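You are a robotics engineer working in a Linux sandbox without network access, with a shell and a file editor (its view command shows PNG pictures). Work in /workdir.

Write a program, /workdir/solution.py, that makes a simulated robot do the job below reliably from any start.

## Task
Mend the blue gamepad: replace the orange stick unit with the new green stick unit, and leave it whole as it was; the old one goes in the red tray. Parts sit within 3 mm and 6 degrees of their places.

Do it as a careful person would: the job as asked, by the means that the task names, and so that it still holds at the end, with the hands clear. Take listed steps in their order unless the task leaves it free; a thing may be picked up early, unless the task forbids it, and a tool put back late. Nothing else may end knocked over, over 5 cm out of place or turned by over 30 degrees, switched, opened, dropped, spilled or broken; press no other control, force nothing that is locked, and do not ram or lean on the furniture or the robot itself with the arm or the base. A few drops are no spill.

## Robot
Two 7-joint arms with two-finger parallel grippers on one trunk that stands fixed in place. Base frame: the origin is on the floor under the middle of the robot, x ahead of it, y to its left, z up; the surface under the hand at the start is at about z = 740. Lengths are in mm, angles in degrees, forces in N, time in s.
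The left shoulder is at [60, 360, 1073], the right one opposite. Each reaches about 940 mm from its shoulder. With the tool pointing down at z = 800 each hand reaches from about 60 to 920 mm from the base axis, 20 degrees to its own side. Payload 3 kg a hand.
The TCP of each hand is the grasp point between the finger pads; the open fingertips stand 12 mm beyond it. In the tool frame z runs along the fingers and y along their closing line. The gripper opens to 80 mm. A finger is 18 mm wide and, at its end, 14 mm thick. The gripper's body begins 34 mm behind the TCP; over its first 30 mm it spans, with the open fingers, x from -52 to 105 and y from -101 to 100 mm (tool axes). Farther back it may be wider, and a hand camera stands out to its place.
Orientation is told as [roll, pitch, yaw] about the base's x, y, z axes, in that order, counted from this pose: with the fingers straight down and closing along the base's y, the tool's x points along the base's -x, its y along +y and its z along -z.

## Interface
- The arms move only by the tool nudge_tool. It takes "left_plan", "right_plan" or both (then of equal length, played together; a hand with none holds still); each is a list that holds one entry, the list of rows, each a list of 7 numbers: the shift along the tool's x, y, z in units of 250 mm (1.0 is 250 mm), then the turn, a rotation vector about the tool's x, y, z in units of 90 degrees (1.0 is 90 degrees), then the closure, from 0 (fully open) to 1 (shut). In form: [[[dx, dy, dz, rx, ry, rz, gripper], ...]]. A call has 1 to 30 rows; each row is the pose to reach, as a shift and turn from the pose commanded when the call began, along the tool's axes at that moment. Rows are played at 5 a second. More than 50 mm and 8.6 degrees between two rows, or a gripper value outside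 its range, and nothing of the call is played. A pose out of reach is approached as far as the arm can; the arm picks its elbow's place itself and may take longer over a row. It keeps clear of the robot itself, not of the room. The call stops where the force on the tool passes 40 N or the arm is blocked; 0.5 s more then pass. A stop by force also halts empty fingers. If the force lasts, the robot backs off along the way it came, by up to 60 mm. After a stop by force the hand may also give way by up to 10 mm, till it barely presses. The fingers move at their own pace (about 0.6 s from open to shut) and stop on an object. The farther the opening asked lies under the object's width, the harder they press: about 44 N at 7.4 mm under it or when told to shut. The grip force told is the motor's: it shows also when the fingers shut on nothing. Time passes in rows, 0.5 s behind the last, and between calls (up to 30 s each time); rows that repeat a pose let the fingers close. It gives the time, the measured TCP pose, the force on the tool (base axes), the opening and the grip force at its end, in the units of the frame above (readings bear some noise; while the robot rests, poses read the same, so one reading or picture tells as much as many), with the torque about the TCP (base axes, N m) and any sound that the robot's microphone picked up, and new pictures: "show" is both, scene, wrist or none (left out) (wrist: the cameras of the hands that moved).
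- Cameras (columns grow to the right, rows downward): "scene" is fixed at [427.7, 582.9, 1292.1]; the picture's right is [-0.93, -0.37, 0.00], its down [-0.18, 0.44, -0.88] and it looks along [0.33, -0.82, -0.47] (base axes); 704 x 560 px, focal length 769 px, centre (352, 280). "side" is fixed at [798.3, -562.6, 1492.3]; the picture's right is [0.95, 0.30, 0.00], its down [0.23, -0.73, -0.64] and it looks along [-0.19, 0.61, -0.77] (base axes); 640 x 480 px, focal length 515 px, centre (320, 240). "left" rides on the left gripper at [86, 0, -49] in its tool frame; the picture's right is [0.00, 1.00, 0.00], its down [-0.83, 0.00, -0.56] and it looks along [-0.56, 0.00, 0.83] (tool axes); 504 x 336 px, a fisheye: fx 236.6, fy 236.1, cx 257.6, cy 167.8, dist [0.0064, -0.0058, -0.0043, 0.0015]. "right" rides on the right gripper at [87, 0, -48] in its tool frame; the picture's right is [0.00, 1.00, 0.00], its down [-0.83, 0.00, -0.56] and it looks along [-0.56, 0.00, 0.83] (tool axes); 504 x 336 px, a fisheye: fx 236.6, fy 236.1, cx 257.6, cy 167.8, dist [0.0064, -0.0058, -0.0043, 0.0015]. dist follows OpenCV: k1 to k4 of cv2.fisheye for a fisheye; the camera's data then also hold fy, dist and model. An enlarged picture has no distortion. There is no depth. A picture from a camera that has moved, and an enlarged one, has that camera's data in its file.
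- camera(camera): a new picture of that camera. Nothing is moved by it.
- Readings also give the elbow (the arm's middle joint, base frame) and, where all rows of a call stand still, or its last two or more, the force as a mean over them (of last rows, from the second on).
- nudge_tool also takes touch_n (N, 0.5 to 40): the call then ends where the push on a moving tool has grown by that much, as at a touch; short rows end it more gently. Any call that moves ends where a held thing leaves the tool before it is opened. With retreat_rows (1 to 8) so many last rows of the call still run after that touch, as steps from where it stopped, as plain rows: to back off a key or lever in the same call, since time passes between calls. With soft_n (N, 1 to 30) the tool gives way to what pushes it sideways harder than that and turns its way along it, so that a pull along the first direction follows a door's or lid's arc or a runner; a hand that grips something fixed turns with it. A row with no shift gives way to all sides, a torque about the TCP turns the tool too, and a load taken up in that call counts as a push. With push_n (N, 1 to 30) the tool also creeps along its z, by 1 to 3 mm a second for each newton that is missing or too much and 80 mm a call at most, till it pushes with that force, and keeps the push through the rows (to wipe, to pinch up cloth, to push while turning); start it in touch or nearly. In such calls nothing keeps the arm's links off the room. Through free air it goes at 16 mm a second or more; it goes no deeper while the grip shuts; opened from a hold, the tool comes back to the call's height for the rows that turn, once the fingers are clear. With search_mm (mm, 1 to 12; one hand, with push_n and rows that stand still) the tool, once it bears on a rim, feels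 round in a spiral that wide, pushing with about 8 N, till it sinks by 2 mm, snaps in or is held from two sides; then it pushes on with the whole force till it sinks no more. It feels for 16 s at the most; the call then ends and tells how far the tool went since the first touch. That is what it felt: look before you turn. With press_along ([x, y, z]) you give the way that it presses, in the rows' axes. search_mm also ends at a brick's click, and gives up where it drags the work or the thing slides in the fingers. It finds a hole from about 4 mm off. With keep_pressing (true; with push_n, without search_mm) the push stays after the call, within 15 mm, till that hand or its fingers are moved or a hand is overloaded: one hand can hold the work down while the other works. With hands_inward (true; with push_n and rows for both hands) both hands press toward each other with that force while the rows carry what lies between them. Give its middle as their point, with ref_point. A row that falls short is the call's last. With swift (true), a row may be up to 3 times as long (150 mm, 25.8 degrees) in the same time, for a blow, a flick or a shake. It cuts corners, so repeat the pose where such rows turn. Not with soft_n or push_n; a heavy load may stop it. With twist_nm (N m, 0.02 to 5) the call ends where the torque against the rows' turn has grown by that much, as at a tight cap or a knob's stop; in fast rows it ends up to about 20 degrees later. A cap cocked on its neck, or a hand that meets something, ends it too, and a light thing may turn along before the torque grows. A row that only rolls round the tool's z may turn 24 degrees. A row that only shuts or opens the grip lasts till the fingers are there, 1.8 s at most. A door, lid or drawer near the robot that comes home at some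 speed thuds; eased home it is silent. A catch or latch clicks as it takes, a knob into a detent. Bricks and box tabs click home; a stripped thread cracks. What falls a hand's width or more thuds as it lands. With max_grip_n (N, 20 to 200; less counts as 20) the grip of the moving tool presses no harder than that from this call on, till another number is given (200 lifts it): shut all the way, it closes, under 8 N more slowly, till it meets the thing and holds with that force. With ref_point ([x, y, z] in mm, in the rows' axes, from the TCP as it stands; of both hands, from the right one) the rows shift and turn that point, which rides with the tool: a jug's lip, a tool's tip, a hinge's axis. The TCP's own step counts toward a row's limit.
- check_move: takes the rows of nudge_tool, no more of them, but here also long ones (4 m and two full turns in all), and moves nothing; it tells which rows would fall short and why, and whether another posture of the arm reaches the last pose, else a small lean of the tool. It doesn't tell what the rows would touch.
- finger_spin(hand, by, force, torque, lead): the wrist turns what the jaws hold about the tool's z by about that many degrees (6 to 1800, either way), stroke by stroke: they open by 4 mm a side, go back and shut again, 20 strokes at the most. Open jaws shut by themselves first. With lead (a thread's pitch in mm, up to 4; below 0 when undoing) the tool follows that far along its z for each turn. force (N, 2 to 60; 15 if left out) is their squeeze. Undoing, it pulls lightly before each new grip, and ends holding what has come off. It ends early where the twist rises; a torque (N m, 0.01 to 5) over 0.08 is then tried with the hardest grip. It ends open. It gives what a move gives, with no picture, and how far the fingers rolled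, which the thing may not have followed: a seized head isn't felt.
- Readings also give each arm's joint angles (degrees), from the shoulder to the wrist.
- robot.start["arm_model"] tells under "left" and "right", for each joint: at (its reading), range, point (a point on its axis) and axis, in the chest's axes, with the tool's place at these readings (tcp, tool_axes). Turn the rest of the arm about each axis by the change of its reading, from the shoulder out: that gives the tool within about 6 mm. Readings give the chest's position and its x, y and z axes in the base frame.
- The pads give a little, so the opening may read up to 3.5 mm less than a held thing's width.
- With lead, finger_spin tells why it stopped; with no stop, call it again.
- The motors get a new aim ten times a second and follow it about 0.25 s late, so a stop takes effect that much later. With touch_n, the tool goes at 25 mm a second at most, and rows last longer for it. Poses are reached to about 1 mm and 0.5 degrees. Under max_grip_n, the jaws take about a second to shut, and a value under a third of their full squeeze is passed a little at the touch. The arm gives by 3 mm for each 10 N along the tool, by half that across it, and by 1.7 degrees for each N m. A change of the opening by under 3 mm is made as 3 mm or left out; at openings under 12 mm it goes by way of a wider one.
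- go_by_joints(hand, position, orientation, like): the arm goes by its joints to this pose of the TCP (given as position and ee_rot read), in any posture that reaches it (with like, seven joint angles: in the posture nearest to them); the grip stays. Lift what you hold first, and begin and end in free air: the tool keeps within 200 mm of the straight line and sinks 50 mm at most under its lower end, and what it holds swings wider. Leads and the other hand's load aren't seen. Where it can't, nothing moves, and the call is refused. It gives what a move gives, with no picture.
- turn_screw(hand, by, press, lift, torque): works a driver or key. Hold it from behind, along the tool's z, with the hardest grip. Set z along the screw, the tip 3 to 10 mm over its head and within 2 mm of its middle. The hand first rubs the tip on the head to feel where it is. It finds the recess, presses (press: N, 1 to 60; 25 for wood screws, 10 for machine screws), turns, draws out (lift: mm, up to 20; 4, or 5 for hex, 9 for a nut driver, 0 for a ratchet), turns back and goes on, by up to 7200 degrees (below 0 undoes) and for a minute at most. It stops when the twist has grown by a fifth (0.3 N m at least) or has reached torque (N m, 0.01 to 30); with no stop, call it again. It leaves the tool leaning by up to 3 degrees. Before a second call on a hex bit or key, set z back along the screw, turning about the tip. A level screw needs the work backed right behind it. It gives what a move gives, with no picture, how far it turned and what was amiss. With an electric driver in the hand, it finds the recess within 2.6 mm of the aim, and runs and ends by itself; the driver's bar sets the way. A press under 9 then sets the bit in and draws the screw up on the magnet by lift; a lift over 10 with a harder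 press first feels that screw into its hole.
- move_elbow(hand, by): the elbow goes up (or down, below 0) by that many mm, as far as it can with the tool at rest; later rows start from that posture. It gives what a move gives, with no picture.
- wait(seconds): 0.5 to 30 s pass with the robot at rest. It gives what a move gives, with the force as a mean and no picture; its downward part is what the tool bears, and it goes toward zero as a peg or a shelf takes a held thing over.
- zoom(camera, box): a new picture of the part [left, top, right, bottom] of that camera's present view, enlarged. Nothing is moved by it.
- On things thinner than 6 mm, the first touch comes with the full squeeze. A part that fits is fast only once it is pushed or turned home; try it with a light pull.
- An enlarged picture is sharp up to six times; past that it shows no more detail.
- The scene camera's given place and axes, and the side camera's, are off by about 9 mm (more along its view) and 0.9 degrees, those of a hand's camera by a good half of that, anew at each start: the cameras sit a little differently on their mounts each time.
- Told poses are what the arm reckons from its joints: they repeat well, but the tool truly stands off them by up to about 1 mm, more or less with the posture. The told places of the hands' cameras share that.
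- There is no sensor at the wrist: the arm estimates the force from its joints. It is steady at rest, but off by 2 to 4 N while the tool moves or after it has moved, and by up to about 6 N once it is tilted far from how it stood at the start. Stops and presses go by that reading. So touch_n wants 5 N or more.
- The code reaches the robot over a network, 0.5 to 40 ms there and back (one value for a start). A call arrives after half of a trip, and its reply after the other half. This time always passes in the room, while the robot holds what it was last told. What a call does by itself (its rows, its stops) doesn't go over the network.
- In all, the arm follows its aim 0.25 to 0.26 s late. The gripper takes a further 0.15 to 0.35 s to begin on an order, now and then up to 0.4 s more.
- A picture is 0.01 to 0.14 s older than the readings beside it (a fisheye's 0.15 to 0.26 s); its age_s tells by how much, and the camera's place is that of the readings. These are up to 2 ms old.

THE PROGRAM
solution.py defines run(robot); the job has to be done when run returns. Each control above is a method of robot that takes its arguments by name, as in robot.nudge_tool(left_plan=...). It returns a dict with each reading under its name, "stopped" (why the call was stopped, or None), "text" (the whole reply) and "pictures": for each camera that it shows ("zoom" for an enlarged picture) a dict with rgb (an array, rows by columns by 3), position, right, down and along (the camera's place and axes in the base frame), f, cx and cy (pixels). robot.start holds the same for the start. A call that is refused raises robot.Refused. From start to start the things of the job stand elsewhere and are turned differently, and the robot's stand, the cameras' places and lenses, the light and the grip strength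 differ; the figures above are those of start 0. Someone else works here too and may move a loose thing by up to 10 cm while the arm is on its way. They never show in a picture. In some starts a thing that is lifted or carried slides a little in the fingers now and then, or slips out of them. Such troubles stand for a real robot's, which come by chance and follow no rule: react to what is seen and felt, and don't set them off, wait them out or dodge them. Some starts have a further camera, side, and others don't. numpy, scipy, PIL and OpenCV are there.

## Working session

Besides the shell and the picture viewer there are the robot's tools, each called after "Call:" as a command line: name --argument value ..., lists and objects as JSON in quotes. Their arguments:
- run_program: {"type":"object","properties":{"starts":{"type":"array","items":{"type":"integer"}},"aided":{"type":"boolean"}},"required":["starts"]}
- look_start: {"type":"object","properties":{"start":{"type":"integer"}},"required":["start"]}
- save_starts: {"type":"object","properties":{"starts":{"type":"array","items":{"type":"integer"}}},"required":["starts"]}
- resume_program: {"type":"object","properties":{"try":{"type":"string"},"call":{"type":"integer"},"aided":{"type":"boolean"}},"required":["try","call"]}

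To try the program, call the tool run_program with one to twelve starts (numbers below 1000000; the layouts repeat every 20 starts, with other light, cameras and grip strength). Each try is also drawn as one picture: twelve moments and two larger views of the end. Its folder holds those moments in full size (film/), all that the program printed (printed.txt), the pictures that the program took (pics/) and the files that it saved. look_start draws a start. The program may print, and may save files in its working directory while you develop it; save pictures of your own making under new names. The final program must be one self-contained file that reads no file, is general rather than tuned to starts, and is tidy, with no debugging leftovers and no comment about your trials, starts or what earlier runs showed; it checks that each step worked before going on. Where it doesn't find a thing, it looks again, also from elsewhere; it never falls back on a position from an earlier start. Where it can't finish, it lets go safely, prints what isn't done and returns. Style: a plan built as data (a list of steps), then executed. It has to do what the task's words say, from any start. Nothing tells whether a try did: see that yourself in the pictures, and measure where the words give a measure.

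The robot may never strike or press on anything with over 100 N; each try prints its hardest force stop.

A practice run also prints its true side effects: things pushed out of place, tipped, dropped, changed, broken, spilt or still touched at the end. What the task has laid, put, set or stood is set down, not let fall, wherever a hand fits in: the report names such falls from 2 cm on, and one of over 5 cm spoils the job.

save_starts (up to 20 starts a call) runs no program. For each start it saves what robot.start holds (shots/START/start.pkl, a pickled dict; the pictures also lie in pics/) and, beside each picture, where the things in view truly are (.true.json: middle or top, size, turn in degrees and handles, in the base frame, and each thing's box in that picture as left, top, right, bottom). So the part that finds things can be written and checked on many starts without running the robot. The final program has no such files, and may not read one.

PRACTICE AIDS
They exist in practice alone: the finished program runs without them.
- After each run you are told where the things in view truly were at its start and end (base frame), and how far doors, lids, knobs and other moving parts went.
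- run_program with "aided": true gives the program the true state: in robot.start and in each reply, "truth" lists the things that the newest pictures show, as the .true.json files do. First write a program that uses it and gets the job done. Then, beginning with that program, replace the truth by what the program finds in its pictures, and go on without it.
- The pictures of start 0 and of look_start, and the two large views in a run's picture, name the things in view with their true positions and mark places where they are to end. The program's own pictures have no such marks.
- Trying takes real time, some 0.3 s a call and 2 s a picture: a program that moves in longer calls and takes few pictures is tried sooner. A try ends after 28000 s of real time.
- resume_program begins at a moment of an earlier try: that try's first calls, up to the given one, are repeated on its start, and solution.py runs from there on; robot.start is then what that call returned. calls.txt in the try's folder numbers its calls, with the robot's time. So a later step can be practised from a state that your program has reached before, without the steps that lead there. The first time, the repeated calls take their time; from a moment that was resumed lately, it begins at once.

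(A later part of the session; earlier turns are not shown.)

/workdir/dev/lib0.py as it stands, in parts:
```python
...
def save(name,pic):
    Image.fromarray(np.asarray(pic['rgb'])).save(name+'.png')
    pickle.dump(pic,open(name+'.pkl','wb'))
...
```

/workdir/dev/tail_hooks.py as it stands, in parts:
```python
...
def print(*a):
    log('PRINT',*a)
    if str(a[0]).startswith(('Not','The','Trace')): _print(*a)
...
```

View /workdir/pics/ends_045.png

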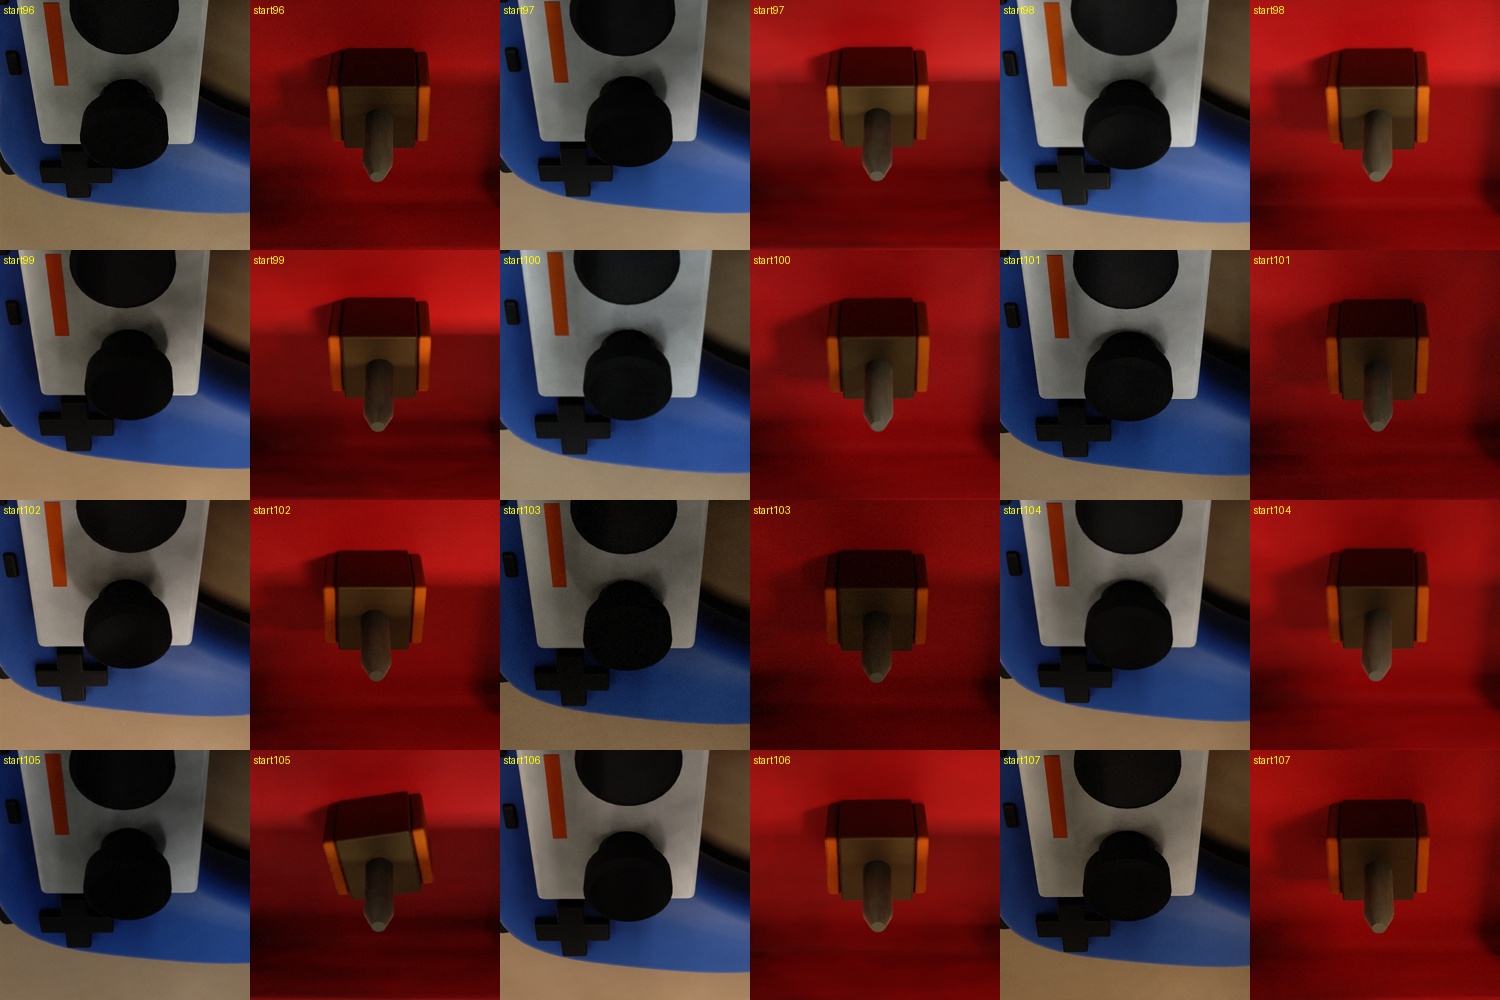

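Call:
run_program --starts '[108,109,110,111,112,113,114,115,116,117]' --aided false

```text
start 108: the program ran to its end; ended at 372 s after 330 calls; force stops 0; side effects: none; picture: runs/051_start108/film.png
truly, at the start (base frame, mm): green stick unit middle [698.0, 62.0, 761.0], turned 86.0 degrees; black thumb grip middle [626.0, 68.0, 787.0], turned -90.0 degrees; black thumb grip middle [626.0, 33.0, 787.0], turned -90.0 degrees; stick cover middle [629.0, 50.0, 771.0], turned -90.0 degrees; mend tray top [710.0, -145.0, 750.0], turned -90.0 degrees; blue gamepad middle [622.0, 50.0, 760.0], turned -90.0 degrees; brown work board middle [650.0, 50.0, 762.0], turned -90.0 degrees; red tray middle [710.0, -145.0, 757.0], turned -90.0 degrees; blue jack plug middle [738.0, -376.0, 746.0], turned -90.0 degrees; blue patch lead middle [604.0, -478.0, 742.0]; yellow patch lead middle [629.0, -478.0, 742.0]; white patch lead middle [654.0, -478.0, 742.0]; yellow jack plug middle [766.0, -394.0, 746.0], turned -90.0 degrees
truly, at the end (base frame, mm): green stick unit middle [626.0, 66.0, 772.0], turned 90.0 degrees; black thumb grip middle [626.0, 66.0, 787.0], turned -90.0 degrees; black thumb grip middle [625.0, 31.0, 787.0], turned -88.0 degrees; stick cover middle [629.0, 49.0, 771.0], turned -90.0 degrees; orange stick unit middle [708.0, -144.0, 765.0], turned -90.0 degrees; mend tray top [710.0, -145.0, 750.0], turned -90.0 degrees; blue patch lead middle [604.0, -478.0, 742.0]; yellow patch lead middle [629.0, -478.0, 742.0]; white patch lead middle [654.0, -478.0, 742.0]; yellow cloth middle [599.0, 602.0, 763.0], its own corners [[597.0, 608.0, 741.0], [569.0, 507.0, 741.0], [581.0, 577.0, 800.0], [620.0, 720.0, 741.0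]], 22% lying open; red patch lead middle [681.0, -478.0, 742.0]; green patch lead middle [708.0, -478.0, 742.0]; blue jack plug middle [738.0, -376.0, 746.0], turned -90.0 degrees; yellow jack plug middle [766.0, -394.0, 746.0], turned -90.0 degrees; blue jack plug middle [738.0, -580.0, 746.0], turned -90.0 degrees; yellow jack plug middle [766.0, -562.0, 746.0], turned -90.0 degrees
The gamepad is mended.

start 109: the program ran to its end; ended at 492 s after 399 calls; force stops 0; side effects: none; picture: runs/051_start109/film.png
truly, at the start (base frame, mm): green stick unit middle [739.0, 257.0, 761.0], turned -125.0 degrees; black thumb grip middle [726.0, 68.0, 787.0], turned -90.0 degrees; black thumb grip middle [726.0, 33.0, 787.0], turned -90.0 degrees; stick cover middle [729.0, 50.0, 771.0], turned -90.0 degrees; mend tray top [810.0, -145.0, 750.0], turned -90.0 degrees; red tray middle [810.0, -145.0, 757.0], turned -90.0 degrees; blue gamepad middle [722.0, 50.0, 760.0], turned -90.0 degrees
truly, at the end (base frame, mm): green stick unit middle [726.0, 67.0, 772.0], turned -90.0 degrees; black thumb grip middle [726.0, 67.0, 787.0], turned -90.0 degrees; black thumb grip middle [726.0, 32.0, 787.0], turned -91.0 degrees; stick cover middle [729.0, 50.0, 771.0], turned -90.0 degrees; orange stick unit middle [806.0, -145.0, 765.0], turned -87.0 degrees; mend tray top [810.0, -145.0, 750.0], turned -90.0 degrees; blue patch lead middle [704.0, -478.0, 742.0]; yellow patch lead middle [729.0, -478.0, 742.0]; yellow cloth middle [699.0, 602.0, 763.0], its own corners [[697.0, 608.0, 741.0], [669.0, 507.0, 741.0], [681.0, 577.0, 800.0], [720.0, 720.0, 741.0]], 22% lying open; white patch lead middle [754.0, -478.0, 742.0]; red patch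 lead middle [781.0, -478.0, 742.0]; green patch lead middle [808.0, -478.0, 742.0]; blue jack plug middle [838.0, -376.0, 746.0], turned -90.0 degrees
Hitch: the left hand did not get where it was sent
The gamepad is mended.

start 110: the program ran to its end; ended at 409 s after 347 calls; force stops 0; side effects: none; picture: runs/051_start110/film.png
truly, at the start (base frame, mm): green stick unit middle [839.0, 188.0, 759.0], turned -17.0 degrees; black thumb grip middle [676.0, 18.0, 787.0], turned -90.0 degrees; black thumb grip middle [676.0, -17.0, 787.0], turned -90.0 degrees; stick cover middle [679.0, 0.0, 771.0], turned -90.0 degrees; mend tray top [760.0, -195.0, 750.0], turned -90.0 degrees; red tray middle [760.0, -195.0, 757.0], turned -90.0 degrees; blue gamepad middle [672.0, 0.0, 760.0], turned -90.0 degrees; brown work board middle [700.0, 0.0, 762.0], turned -90.0 degrees; blue jack plug middle [788.0, -426.0, 746.0], turned -90.0 degrees
truly, at the end (base frame, mm): green stick unit middle [676.0, 17.0, 772.0], turned -90.0 degrees; black thumb grip middle [676.0, 17.0, 787.0], turned -90.0 degrees; black thumb grip middle [676.0, -18.0, 787.0], turned -90.0 degrees; stick cover middle [679.0, 0.0, 771.0], turned -90.0 degrees; orange stick unit middle [758.0, -193.0, 765.0], turned -90.0 degrees; mend tray top [760.0, -195.0, 750.0], turned -90.0 degrees; yellow cloth middle [649.0, 552.0, 763.0], its own corners [[647.0, 558.0, 741.0], [619.0, 457.0, 741.0], [631.0, 527.0, 800.0], [670.0, 670.0, 741.0]], 22% lying open; blue patch lead middle [654.0, -528.0, 742.0]; yellow patch lead middle [679.0, -528.0, 742.0]; white patch lead middle [704.0, -528.0, 742.0]; red patch lead middle [731.0, -528.0, 742.0]; green patch lead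 middle [758.0, -528.0, 742.0]; blue jack plug middle [788.0, -426.0, 746.0], turned -90.0 degrees; yellow jack plug middle [816.0, -444.0, 746.0], turned -90.0 degrees; red tray middle [760.0, -195.0, 757.0], turned -90.0 degrees; white jack plug middle [844.0, -462.0, 746.0], turned -90.0 degrees
The gamepad is mended.

start 111: the program ran to its end; ended at 492 s after 450 calls; force stops 0; side effects: none; picture: runs/051_start111/film.png
truly, at the start (base frame, mm): green stick unit middle [727.0, 182.0, 761.0], turned -130.0 degrees; black thumb grip middle [676.0, 68.0, 787.0], turned -90.0 degrees; black thumb grip middle [676.0, 33.0, 787.0], turned -90.0 degrees; stick cover middle [679.0, 50.0, 771.0], turned -90.0 degrees; mend tray top [760.0, -145.0, 750.0], turned -90.0 degrees; blue gamepad middle [672.0, 50.0, 760.0], turned -90.0 degrees; red tray middle [760.0, -145.0, 757.0], turned -90.0 degrees; brown work board middle [700.0, 50.0, 762.0], turned -90.0 degrees; blue patch lead middle [653.0, -478.0, 742.0]; yellow patch lead middle [678.0, -478.0, 742.0]; blue jack plug middle [788.0, -376.0, 746.0], turned -90.0 degrees; white patch lead middle [704.0, -478.0, 742.0]; red patch lead middle [731.0, -478.0, 742.0]; yellow cloth middle [649.0, 601.0, 763.0], its own corners [[648.0, 608.0, 741.0], [619.0, 507.0, 741.0], [632.0, 577.0, 800.0], [670.0, 719.0, 741.0]], 22% lying open; yellow jack plug middle [816.0, -394.0, 746.0], turned -90.0 degrees; blue gamepad leaflet middle [945.0, 32.0, 873.0], turned -90.0 degrees
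truly, at the end (base frame, mm): green stick unit middle [675.0, 67.0, 772.0], turned -90.0 degrees; black thumb grip middle [676.0, 66.0, 787.0], turned -93.0 degrees; black thumb grip middle [675.0, 32.0, 787.0], turned -90.0 degrees; stick cover middle [678.0, 49.0, 771.0], turned -90.0 degrees; orange stick unit middle [757.0, -144.0, 765.0], turned -90.0 degrees; mend tray top [760.0, -145.0, 750.0], turned -90.0 degrees; blue patch lead middle [653.0, -478.0, 742.0]; yellow patch lead middle [678.0, -478.0, 742.0]; yellow cloth middle [649.0, 601.0, 763.0], its own corners [[648.0, 608.0, 741.0], [619.0, 507.0, 741.0], [632.0, 577.0, 800.0], [670.0, 719.0, 741.0]], 22% lying open; white patch lead middle [704.0, -478.0, 742.0]; red patch lead middle [731.0, -478.0, 742.0]; green patch lead middle [758.0, -478.0, 742.0]; blue jack plug middle [788.0, -376.0, 746.0], turned -90.0 degrees; yellow jack plug middle [816.0, -394.0, 746.0], turned -90.0 degrees; blue jack plug middle [788.0, -580.0, 746.0], turned -90.0 degrees; yellow jack plug middle [816.0, -562.0, 746.0], turned -90.0 degrees
Hitch: the cover is no longer where it was
The gamepad is mended.

start 112: the program ran to its end; ended at 386 s after 333 calls; force stops 0; side effects: none; picture: runs/051_start112/film.png
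truly, at the start (base frame, mm): green stick unit middle [722.0, -137.0, 761.0], turned -173.0 degrees; black thumb grip middle [626.0, -82.0, 787.0], turned -90.0 degrees; black thumb grip middle [626.0, -117.0, 787.0], turned -90.0 degrees; stick cover middle [629.0, -100.0, 771.0], turned -90.0 degrees; mend tray top [710.0, -295.0, 750.0], turned -90.0 degrees; red tray middle [710.0, -295.0, 757.0], turned -90.0 degrees; blue gamepad middle [622.0, -100.0, 760.0], turned -90.0 degrees; brown work board middle [650.0, -100.0, 762.0], turned -90.0 degrees
truly, at the end (base frame, mm): green stick unit middle [627.0, -82.0, 772.0], turned 90.0 degrees; black thumb grip middle [627.0, -82.0, 787.0], turned -78.0 degrees; black thumb grip middle [626.0, -118.0, 787.0], turned -90.0 degrees; stick cover middle [630.0, -100.0, 771.0], turned -90.0 degrees; orange stick unit middle [708.0, -291.0, 765.0], turned -90.0 degrees; mend tray top [710.0, -295.0, 750.0], turned -90.0 degrees; yellow cloth middle [599.0, 452.0, 763.0], its own corners [[597.0, 458.0, 741.0], [569.0, 357.0, 741.0], [582.0, 427.0, 800.0], [620.0, 570.0, 741.0]], 22% lying open; blue patch lead middle [604.0, -628.0, 742.0]; yellow patch lead middle [629.0, -628.0, 742.0]; red tray middle [710.0, -295.0, 757.0], turned -90.0 degrees; white patch lead middle [654.0, -628.0, 742.0]; blue jack plug middle [738.0, -526.0, 746.0], turned -90.0 degrees; red patch lead middle [681.0, -628.0, 742.0]; green patch lead middle [708.0, -628.0, 742.0]; yellow jack plug middle [766.0, -544.0, 746.0], turned -90.0 degrees; white jack plug middle [795.0, -562.0, 746.0], turned -90.0 degrees
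The gamepad is mended.

start 113: the program ran to its end; ended at 422 s after 359 calls; force stops 0; side effects: none; picture: runs/051_start113/film.png
truly, at the start (base frame, mm): green stick unit middle [706.0, 32.0, 761.0], turned 75.0 degrees; black thumb grip middle [626.0, -32.0, 787.0], turned -90.0 degrees; black thumb grip middle [626.0, -67.0, 787.0], turned -90.0 degrees; stick cover middle [629.0, -50.0, 771.0], turned -90.0 degrees; mend tray top [710.0, -245.0, 750.0], turned -90.0 degrees; blue gamepad middle [622.0, -50.0, 760.0], turned -90.0 degrees; brown work board middle [650.0, -50.0, 762.0], turned -90.0 degrees; red tray middle [710.0, -245.0, 757.0], turned -90.0 degrees; blue gamepad leaflet middle [896.0, -31.0, 873.0], turned -90.0 degrees; blue patch lead middle [604.0, -578.0, 742.0]; blue jack plug middle [738.0, -476.0, 746.0], turned -90.0 degrees; yellow patch lead middle [629.0, -578.0, 742.0]; yellow cloth middle [599.0, 502.0, 763.0], its own corners [[597.0, 508.0, 741.0], [569.0, 407.0, 741.0], [582.0, 477.0, 800.0], [620.0, 620.0, 741.0]], 22% lying open
truly, at the end (base frame, mm): green stick unit middle [626.0, -33.0, 772.0], turned 90.0 degrees; black thumb grip middle [626.0, -33.0, 787.0], turned -89.0 degrees; black thumb grip middle [626.0, -67.0, 787.0], turned -90.0 degrees; stick cover middle [629.0, -50.0, 771.0], turned -90.0 degrees; orange stick unit middle [708.0, -242.0, 765.0], turned -80.0 degrees; mend tray top [710.0, -245.0, 750.0], turned -90.0 degrees; yellow cloth middle [599.0, 502.0, 763.0], its own corners [[597.0, 508.0, 741.0], [569.0, 407.0, 741.0], [582.0, 477.0, 800.0], [620.0, 620.0, 741.0]], 22% lying open; blue patch lead middle [604.0, -578.0, 742.0]; yellow patch lead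 middle [629.0, -578.0, 742.0]; white patch lead middle [654.0, -578.0, 742.0]; red patch lead middle [681.0, -578.0, 742.0]; blue jack plug middle [738.0, -476.0, 746.0], turned -90.0 degrees; green patch lead middle [708.0, -578.0, 742.0]; red tray middle [710.0, -245.0, 757.0], turned -90.0 degrees; yellow jack plug middle [766.0, -494.0, 746.0], turned -90.0 degrees; white jack plug middle [795.0, -512.0, 746.0], turned -90.0 degrees
Hitch: the right hand did not get where it was sent
The gamepad is mended.

start 114: the program ran to its end; ended at 377 s after 330 calls; force stops 0; side effects: none; picture: runs/051_start114/film.png
truly, at the start (base frame, mm): green stick unit middle [738.0, 61.0, 761.0], turned 27.0 degrees; black thumb grip middle [626.0, 68.0, 787.0], turned -90.0 degrees; black thumb grip middle [626.0, 33.0, 787.0], turned -90.0 degrees; stick cover middle [629.0, 50.0, 771.0], turned -90.0 degrees; mend tray top [710.0, -145.0, 750.0], turned -90.0 degrees; red tray middle [710.0, -145.0, 757.0], turned -90.0 degrees; blue jack plug middle [738.0, -376.0, 746.0], turned -90.0 degrees; yellow jack plug middle [766.0, -394.0, 746.0], turned -90.0 degrees; white jack plug middle [794.0, -412.0, 746.0], turned -90.0 degrees; white patch lead middle [654.0, -478.0, 742.0]; yellow patch lead middle [628.0, -478.0, 742.0]; red patch lead middle [681.0, -478.0, 742.0]; blue patch lead middle [603.0, -478.0, 742.0]; green patch lead middle [708.0, -478.0, 742.0]; red jack plug middle [823.0, -430.0, 746.0], turned -90.0 degrees; blue gamepad leaflet middle [901.0, -7.0, 873.0], turned -90.0 degrees
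truly, at the end (base frame, mm): green stick unit middle [626.0, 67.0, 772.0], turned 90.0 degrees; black thumb grip middle [626.0, 67.0, 787.0], turned -88.0 degrees; black thumb grip middle [626.0, 32.0, 787.0], turned -90.0 degrees; stick cover middle [629.0, 50.0, 771.0], turned -90.0 degrees; orange stick unit middle [707.0, -144.0, 765.0], turned -91.0 degrees; mend tray top [710.0, -145.0, 750.0], turned -90.0 degrees; blue patch lead middle [603.0, -478.0, 742.0]; yellow patch lead middle [628.0, -478.0, 742.0]; white patch lead middle [654.0, -478.0, 742.0]; yellow cloth middle [599.0, 601.0, 763.0], its own corners [[598.0, 608.0, 741.0], [569.0, 507.0, 741.0], [582.0, 577.0, 800.0], [620.0, 719.0, 741.0]], 22% lying open; red patch lead middle [681.0, -478.0, 742.0]; green patch lead middle [708.0, -478.0, 742.0]; blue jack plug middle [738.0, -376.0, 746.0], turned -90.0 degrees; yellow jack plug middle [766.0, -394.0, 746.0], turned -90.0 degrees; blue jack plug middle [738.0, -580.0, 746.0], turned -90.0 degrees; white jack plug middle [794.0, -412.0, 746.0], turned -90.0 degrees
The gamepad is mended.

start 115: the program ran to its end; ended at 397 s after 343 calls; force stops 0; side effects: none; picture: runs/051_start115/film.png
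truly, at the start (base frame, mm): green stick unit middle [793.0, 98.0, 758.0], turned -50.0 degrees; black thumb grip middle [626.0, 18.0, 787.0], turned -90.0 degrees; black thumb grip middle [626.0, -17.0, 787.0], turned -90.0 degrees; stick cover middle [629.0, 0.0, 771.0], turned -90.0 degrees; mend tray top [710.0, -195.0, 750.0], turned -90.0 degrees; red tray middle [710.0, -195.0, 757.0], turned -90.0 degrees; blue jack plug middle [738.0, -426.0, 746.0], turned -90.0 degrees; yellow jack plug middle [766.0, -444.0, 746.0], turned -90.0 degrees; blue gamepad middle [622.0, 0.0, 760.0], turned -90.0 degrees; blue patch lead middle [603.0, -528.0, 742.0]; yellow patch lead middle [628.0, -528.0, 742.0]; white patch lead middle [654.0, -528.0, 742.0]; red patch lead middle [681.0, -528.0, 742.0]; white jack plug middle [794.0, -462.0, 746.0], turned -90.0 degrees; brown work board middle [650.0, 0.0, 762.0], turned -90.0 degrees; green patch lead middle [708.0, -528.0, 742.0]
truly, at the end (base frame, mm): green stick unit middle [625.0, 17.0, 772.0], turned -90.0 degrees; black thumb grip middle [625.0, 16.0, 787.0], turned -90.0 degrees; black thumb grip middle [625.0, -19.0, 787.0], turned -90.0 degrees; stick cover middle [628.0, -1.0, 771.0], turned -90.0 degrees; orange stick unit middle [709.0, -193.0, 765.0], turned -90.0 degrees; mend tray top [710.0, -195.0, 750.0], turned -90.0 degrees; yellow cloth middle [599.0, 551.0, 763.0], its own corners [[598.0, 558.0, 741.0], [569.0, 457.0, 741.0], [582.0, 527.0, 800.0], [620.0, 669.0, 741.0]], 22% lying open; blue patch lead middle [603.0, -528.0, 742.0]; yellow patch lead middle [628.0, -528.0, 742.0]; white patch lead middle [654.0, -528.0, 742.0]; red patch lead middle [681.0, -528.0, 742.0]; green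 patch lead middle [708.0, -528.0, 742.0]; blue jack plug middle [738.0, -426.0, 746.0], turned -90.0 degrees; yellow jack plug middle [766.0, -444.0, 746.0], turned -90.0 degrees; white jack plug middle [794.0, -462.0, 746.0], turned -90.0 degrees; red tray middle [710.0, -195.0, 757.0], turned -90.0 degrees
The gamepad is mended.

start 116: the program ran to its end; ended at 629 s after 460 calls; force stops 0; side effects: none; picture: runs/051_start116/film.png
truly, at the start (base frame, mm): green stick unit middle [687.0, 158.0, 761.0], turned -64.0 degrees; black thumb grip middle [626.0, -32.0, 787.0], turned -90.0 degrees; black thumb grip middle [626.0, -67.0, 787.0], turned -90.0 degrees; stick cover middle [629.0, -50.0, 771.0], turned -90.0 degrees; mend tray top [710.0, -245.0, 750.0], turned -90.0 degrees; red tray middle [710.0, -245.0, 757.0], turned -90.0 degrees; blue gamepad middle [622.0, -50.0, 760.0], turned -90.0 degrees; brown work board middle [650.0, -50.0, 762.0], turned -90.0 degrees; blue jack plug middle [738.0, -476.0, 746.0], turned -90.0 degrees; blue patch lead middle [603.0, -578.0, 742.0]; yellow patch lead middle [628.0, -578.0, 742.0]; white patch lead middle [654.0, -578.0, 742.0]; yellow jack plug middle [766.0, -494.0, 746.0], turned -90.0 degrees; red patch lead middle [681.0, -578.0, 742.0]; green patch lead middle [708.0, -578.0, 742.0]; white jack plug middle [794.0, -512.0, 746.0], turned -90.0 degrees
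truly, at the end (base frame, mm): green stick unit middle [626.0, -32.0, 772.0], turned -90.0 degrees; green stick unit middle [626.0, -68.0, 772.0], turned -90.0 degrees; black thumb grip middle [626.0, -33.0, 787.0], turned -90.0 degrees; black thumb grip middle [644.0, -299.0, 754.0], turned -89.0 degrees; stick cover middle [629.0, -50.0, 771.0], turned -90.0 degrees; orange stick unit middle [709.0, -242.0, 765.0], turned -90.0 degrees; mend tray top [710.0, -245.0, 750.0], turned -90.0 degrees; yellow cloth middle [599.0, 501.0, 763.0], its own corners [[598.0, 508.0, 741.0], [569.0, 407.0, 741.0], [582.0, 477.0, 800.0], [620.0, 619.0, 741.0]], 22% lying open; blue patch lead middle [603.0, -578.0, 742.0]; yellow patch lead middle [628.0, -578.0, 742.0]; white patch lead middle [654.0, -578.0, 742.0]; red patch lead middle [681.0, -578.0, 742.0]; blue jack plug middle [738.0, -476.0, 746.0], turned -90.0 degrees; green patch lead middle [708.0, -578.0, 742.0]; red tray middle [710.0, -245.0, 757.0], turned -90.0 degrees; yellow jack plug middle [766.0, -494.0, 746.0], turned -90.0 degrees
Hitch: the right hand did not get where it was sent
Hitch: the right thumb grip is no longer where it was
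Hitch: the right thumb grip lies where no hand can take it
Hitch: the right thumb grip lies where no hand can take it
Hitch: the right thumb grip lies where no hand can take it
Hitch: the right thumb grip lies where no hand can take it
Hitch: the right thumb grip lies where no hand can take it
Hitch: the right thumb grip lies where no hand can take it
Hitch: the right thumb grip lies where no hand can take it
Not done: put on the right thumb grip; check the left thumb grip; check the tray; take the hands away

start 117: the program ran to its end; ended at 375 s after 332 calls; force stops 0; side effects: none; picture: runs/051_start117/film.png
truly, at the start (base frame, mm): green stick unit middle [654.0, 181.0, 761.0], turned 15.0 degrees; black thumb grip middle [626.0, 18.0, 787.0], turned -90.0 degrees; black thumb grip middle [626.0, -17.0, 787.0], turned -90.0 degrees; stick cover middle [629.0, 0.0, 771.0], turned -90.0 degrees; mend tray top [710.0, -195.0, 750.0], turned -90.0 degrees; red tray middle [710.0, -195.0, 757.0], turned -90.0 degrees; blue gamepad middle [622.0, 0.0, 760.0], turned -90.0 degrees; brown work board middle [650.0, 0.0, 762.0], turned -90.0 degrees; yellow cloth middle [599.0, 552.0, 763.0], its own corners [[597.0, 558.0, 741.0], [569.0, 457.0, 741.0], [581.0, 527.0, 800.0], [620.0, 670.0, 741.0]], 22% lying open; blue jack plug middle [738.0, -426.0, 746.0], turned -90.0 degrees; yellow jack plug middle [766.0, -444.0, 746.0], turned -90.0 degrees
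truly, at the end (base frame, mm): green stick unit middle [626.0, 17.0, 772.0], turned 90.0 degrees; black thumb grip middle [626.0, 17.0, 787.0], turned -89.0 degrees; black thumb grip middle [626.0, -18.0, 787.0], turned -90.0 degrees; stick cover middle [629.0, 0.0, 771.0], turned -90.0 degrees; orange stick unit middle [708.0, -193.0, 765.0], turned -90.0 degrees; mend tray top [710.0, -195.0, 750.0], turned -90.0 degrees; yellow cloth middle [599.0, 552.0, 763.0], its own corners [[597.0, 558.0, 741.0], [569.0, 457.0, 741.0], [581.0, 527.0, 800.0], [620.0, 670.0, 741.0]], 22% lying open; blue patch lead middle [604.0, -528.0, 742.0]; yellow patch lead middle [629.0, -528.0, 742.0]; white patch lead middle [654.0, -528.0, 742.0]; red patch lead middle [681.0, -528.0, 742.0]; green patch lead middle [708.0, -528.0, 742.0]; blue jack plug middle [738.0, -426.0, 746.0], turned -90.0 degrees; yellow jack plug middle [766.0, -444.0, 746.0], turned -90.0 degrees; white jack plug middle [794.0, -462.0, 746.0], turned -90.0 degrees; red tray middle [710.0, -195.0, 757.0], turned -90.0 degrees
The gamepad is mended.
```

```bash
cd /workdir && python3 - <<'E'
from PIL import Image, ImageDraw
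import glob,os,json,numpy as np
fs=sorted(glob.glob('runs/051_start116/pics/*.png'))
print(' '.join(os.path.basename(f)[:-4] for f in fs[30:]))
sel=[f for f in fs if int(os.path.basename(f)[:3])>=385][:8]
S=330; im=Image.new('RGB',(S*4,S*2))
for i,f in enumerate(sel):
    a=Image.open(f).convert('RGB').resize((S,S)).point(lambda v:int(255*(v/255)**0.75)); ImageDraw.Draw(a).text((4,4),os.path.basename(f),fill=(255,255,0)); im.paste(a,(i%4*S,i//4*S))
im.save('pics/s116.png')
for s in (109,113,116):
    L=[l.split() for l in open(f'runs/051_start{s}/calls.txt')]
    # a recovery starts with two waits in a row
    for i in range(len(L)-1):
        if L[i][3]=='wait' and L[i+1][3]=='wait':
            print(s,' ; '.join(' '.join([l[0],l[1],l[3]]) for l in L[max(0,i-6):i+3])); break
E
```

```text
165_zoom 173_zoom 176_zoom 178_zoom 184_zoom 193_zoom 198_right 200_zoom 208_zoom 212_zoom 220_zoom 225_zoom 229_zoom 237_zoom 241_zoom 247_zoom 254_zoom 259_zoom 269_zoom 272_zoom 285_zoom 298_zoom 303_zoom 307_zoom 314_zoom 324_zoom 329_zoom 337_zoom 342_zoom 346_zoom 354_zoom 363_zoom 369_zoom 376_right 378_zoom 380_zoom 382_zoom 387_zoom 390_zoom 398_right 401_zoom 405_right 407_zoom 410_zoom 413_zoom 421_right 423_zoom 426_zoom 429_zoom 437_right 439_zoom 442_zoom 445_zoom 453_right 456_zoom 460_right 462_zoom 465_zoom 468_zoom 477_right 479_zoom 482_zoom 485_zoom 493_right 495_zoom 498_zoom 501_zoom
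113 219 251.2 nudge_tool ; 220 252.2 wait ; 221 252.2 zoom ; 222 252.5 check_move ; 223 252.6 check_move ; 224 253.9 nudge_tool ; 225 254.9 wait ; 226 255.9 wait ; 227 257.8 nudge_tool
116 225 251.4 check_move ; 226 254.6 nudge_tool ; 227 255.7 wait ; 228 255.7 zoom ; 229 255.8 check_move ; 230 257.7 nudge_tool ; 231 258.7 wait ; 232 259.7 wait ; 233 261.6 nudge_tool
```

View /workdir/pics/s116.png

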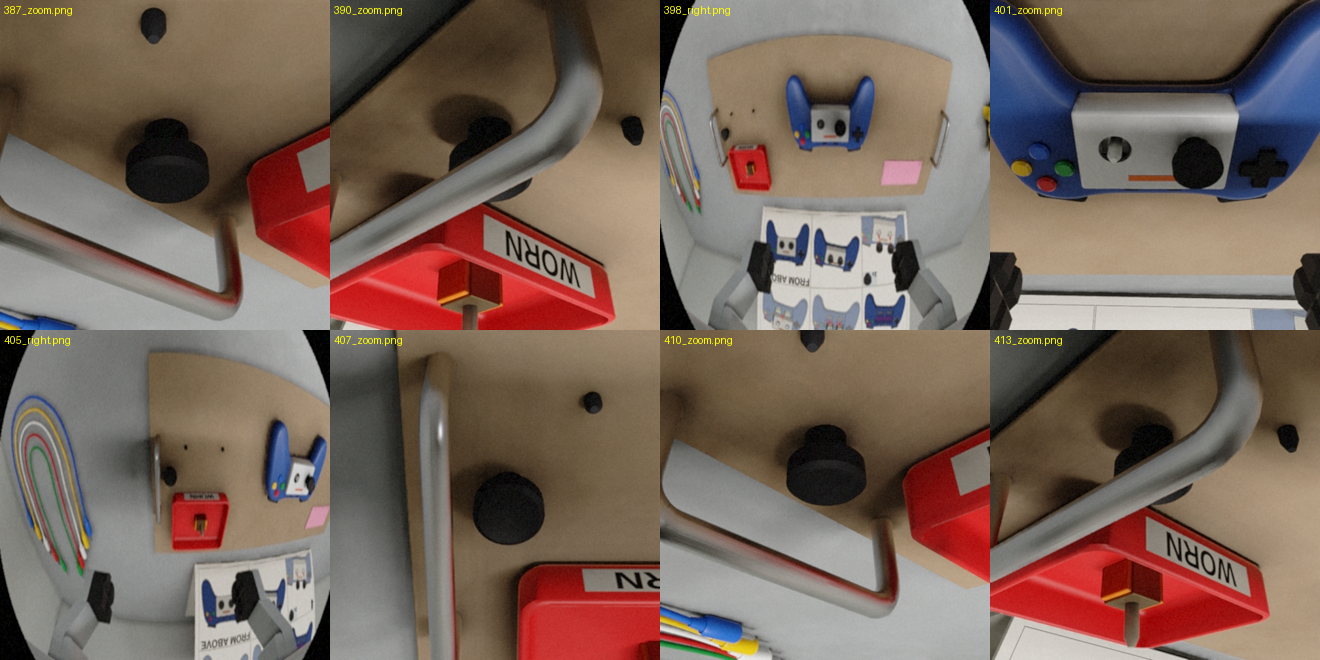

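```bash
cd /workdir && cat dev/handle.py | head -50; python3 - <<'E'
from PIL import Image, ImageDraw
import glob,os,json,numpy as np
L=[l.split() for l in open('runs/051_start109/calls.txt')]
print(' ; '.join(' '.join([l[0],l[1],l[3][:5]]) for l in L[44:100]))
sel=[]
for s,lo,n in ((113,205,4),(116,218,4),(109,55,4)):
    sel+=[f for f in sorted(glob.glob(f'runs/051_start{s}/pics/*.png')) if int(os.path.basename(f)[:3])>=lo][:n]
S=240; im=Image.new('RGB',(S*6,S*2))
for i,f in enumerate(sel):
    a=Image.open(f).convert('RGB').resize((S,S)).point(lambda v:int(255*(v/255)**0.75)); ImageDraw.Draw(a).text((4,4),f[14:17]+' '+os.path.basename(f),fill=(255,255,0)); im.paste(a,(i%6*S,i//6*S))
im.save('pics/hitches.png')
E
```

```text
exec(open('/workdir/dev/jb.py').read().split("if __name__")[0])
def rod(a,b,r,tint='any'):
    a,b=np.array(a,float),np.array(b,float); d=(b-a)/np.linalg.norm(b-a); u=np.cross(d,[0,1,0.]); u/=np.linalg.norm(u); w=np.cross(d,u)
    t=np.linspace(0,2*np.pi,24,endpoint=False)[:,None]
    ring=r*(np.cos(t)*u+np.sin(t)*w)
    return Solid(np.r_[a+ring,b+ring],tint)
y0,z0,r,x0=map(float,sys.argv[1:5])
ims=[]
for n in (25,26,28,24,11,41):
    j,h,v=state('037_start56',n)
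    pose=upright([650,-50,j.level],0)
    sol=[rod([-x0+6,y0,z0],[x0-6,y0,z0],r),rod([-x0,y0,0],[-x0,y0,z0-6],r),rod([x0,y0,0],[x0,y0,z0-6],r)]
    im=raw(v).copy()
    for s in sol:
        px=v.project(pose@s.points); hull=cv2.convexHull(px.astype(np.float32))
        cv2.polylines(im,[(hull*16).astype(np.int32)],True,(255,0,0),1,cv2.LINE_AA,4)
    ims.append((str(n),im))
    print(j.board.pose.p,j.board.pose.yaw)
mont(ims,3,(420,420))
45 65.9 nudge ; 46 67.0 wait ; 47 67.0 zoom ; 48 72.0 move_ ; 49 75.2 nudge ; 50 79.3 nudge ; 51 81.2 nudge ; 52 82.3 wait ; 53 82.3 zoom ; 54 85.2 nudge ; 55 86.2 wait ; 56 86.2 zoom ; 57 91.7 move_ ; 58 94.1 nudge ; 59 95.2 wait ; 60 95.2 camer ; 61 96.2 wait ; 62 96.3 zoom ; 63 98.5 wait ; 64 98.5 zoom ; 65 100.3 move_ ; 66 104.5 nudge ; 67 107.3 nudge ; 68 108.3 wait ; 69 108.4 zoom ; 70 112.2 nudge ; 71 113.3 wait ; 72 113.3 zoom ; 73 116.5 check ; 74 120.9 nudge ; 75 123.1 nudge ; 76 124.1 wait ; 77 124.2 zoom ; 78 124.3 check ; 79 125.3 nudge ; 80 127.0 nudge ; 81 128.8 nudge ; 82 130.4 nudge ; 83 131.5 wait ; 84 131.5 zoom ; 85 131.8 check ; 86 131.9 check ; 87 134.3 nudge ; 88 135.4 wait ; 89 137.3 nudge ; 90 138.3 wait ; 91 139.2 move_ ; 92 142.4 nudge ; 93 143.2 move_ ; 94 147.4 nudge ; 95 148.5 wait ; 96 148.5 camer ; 97 149.6 wait ; 98 149.6 zoom ; 99 152.6 nudge ; 100 153.7 wait
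```

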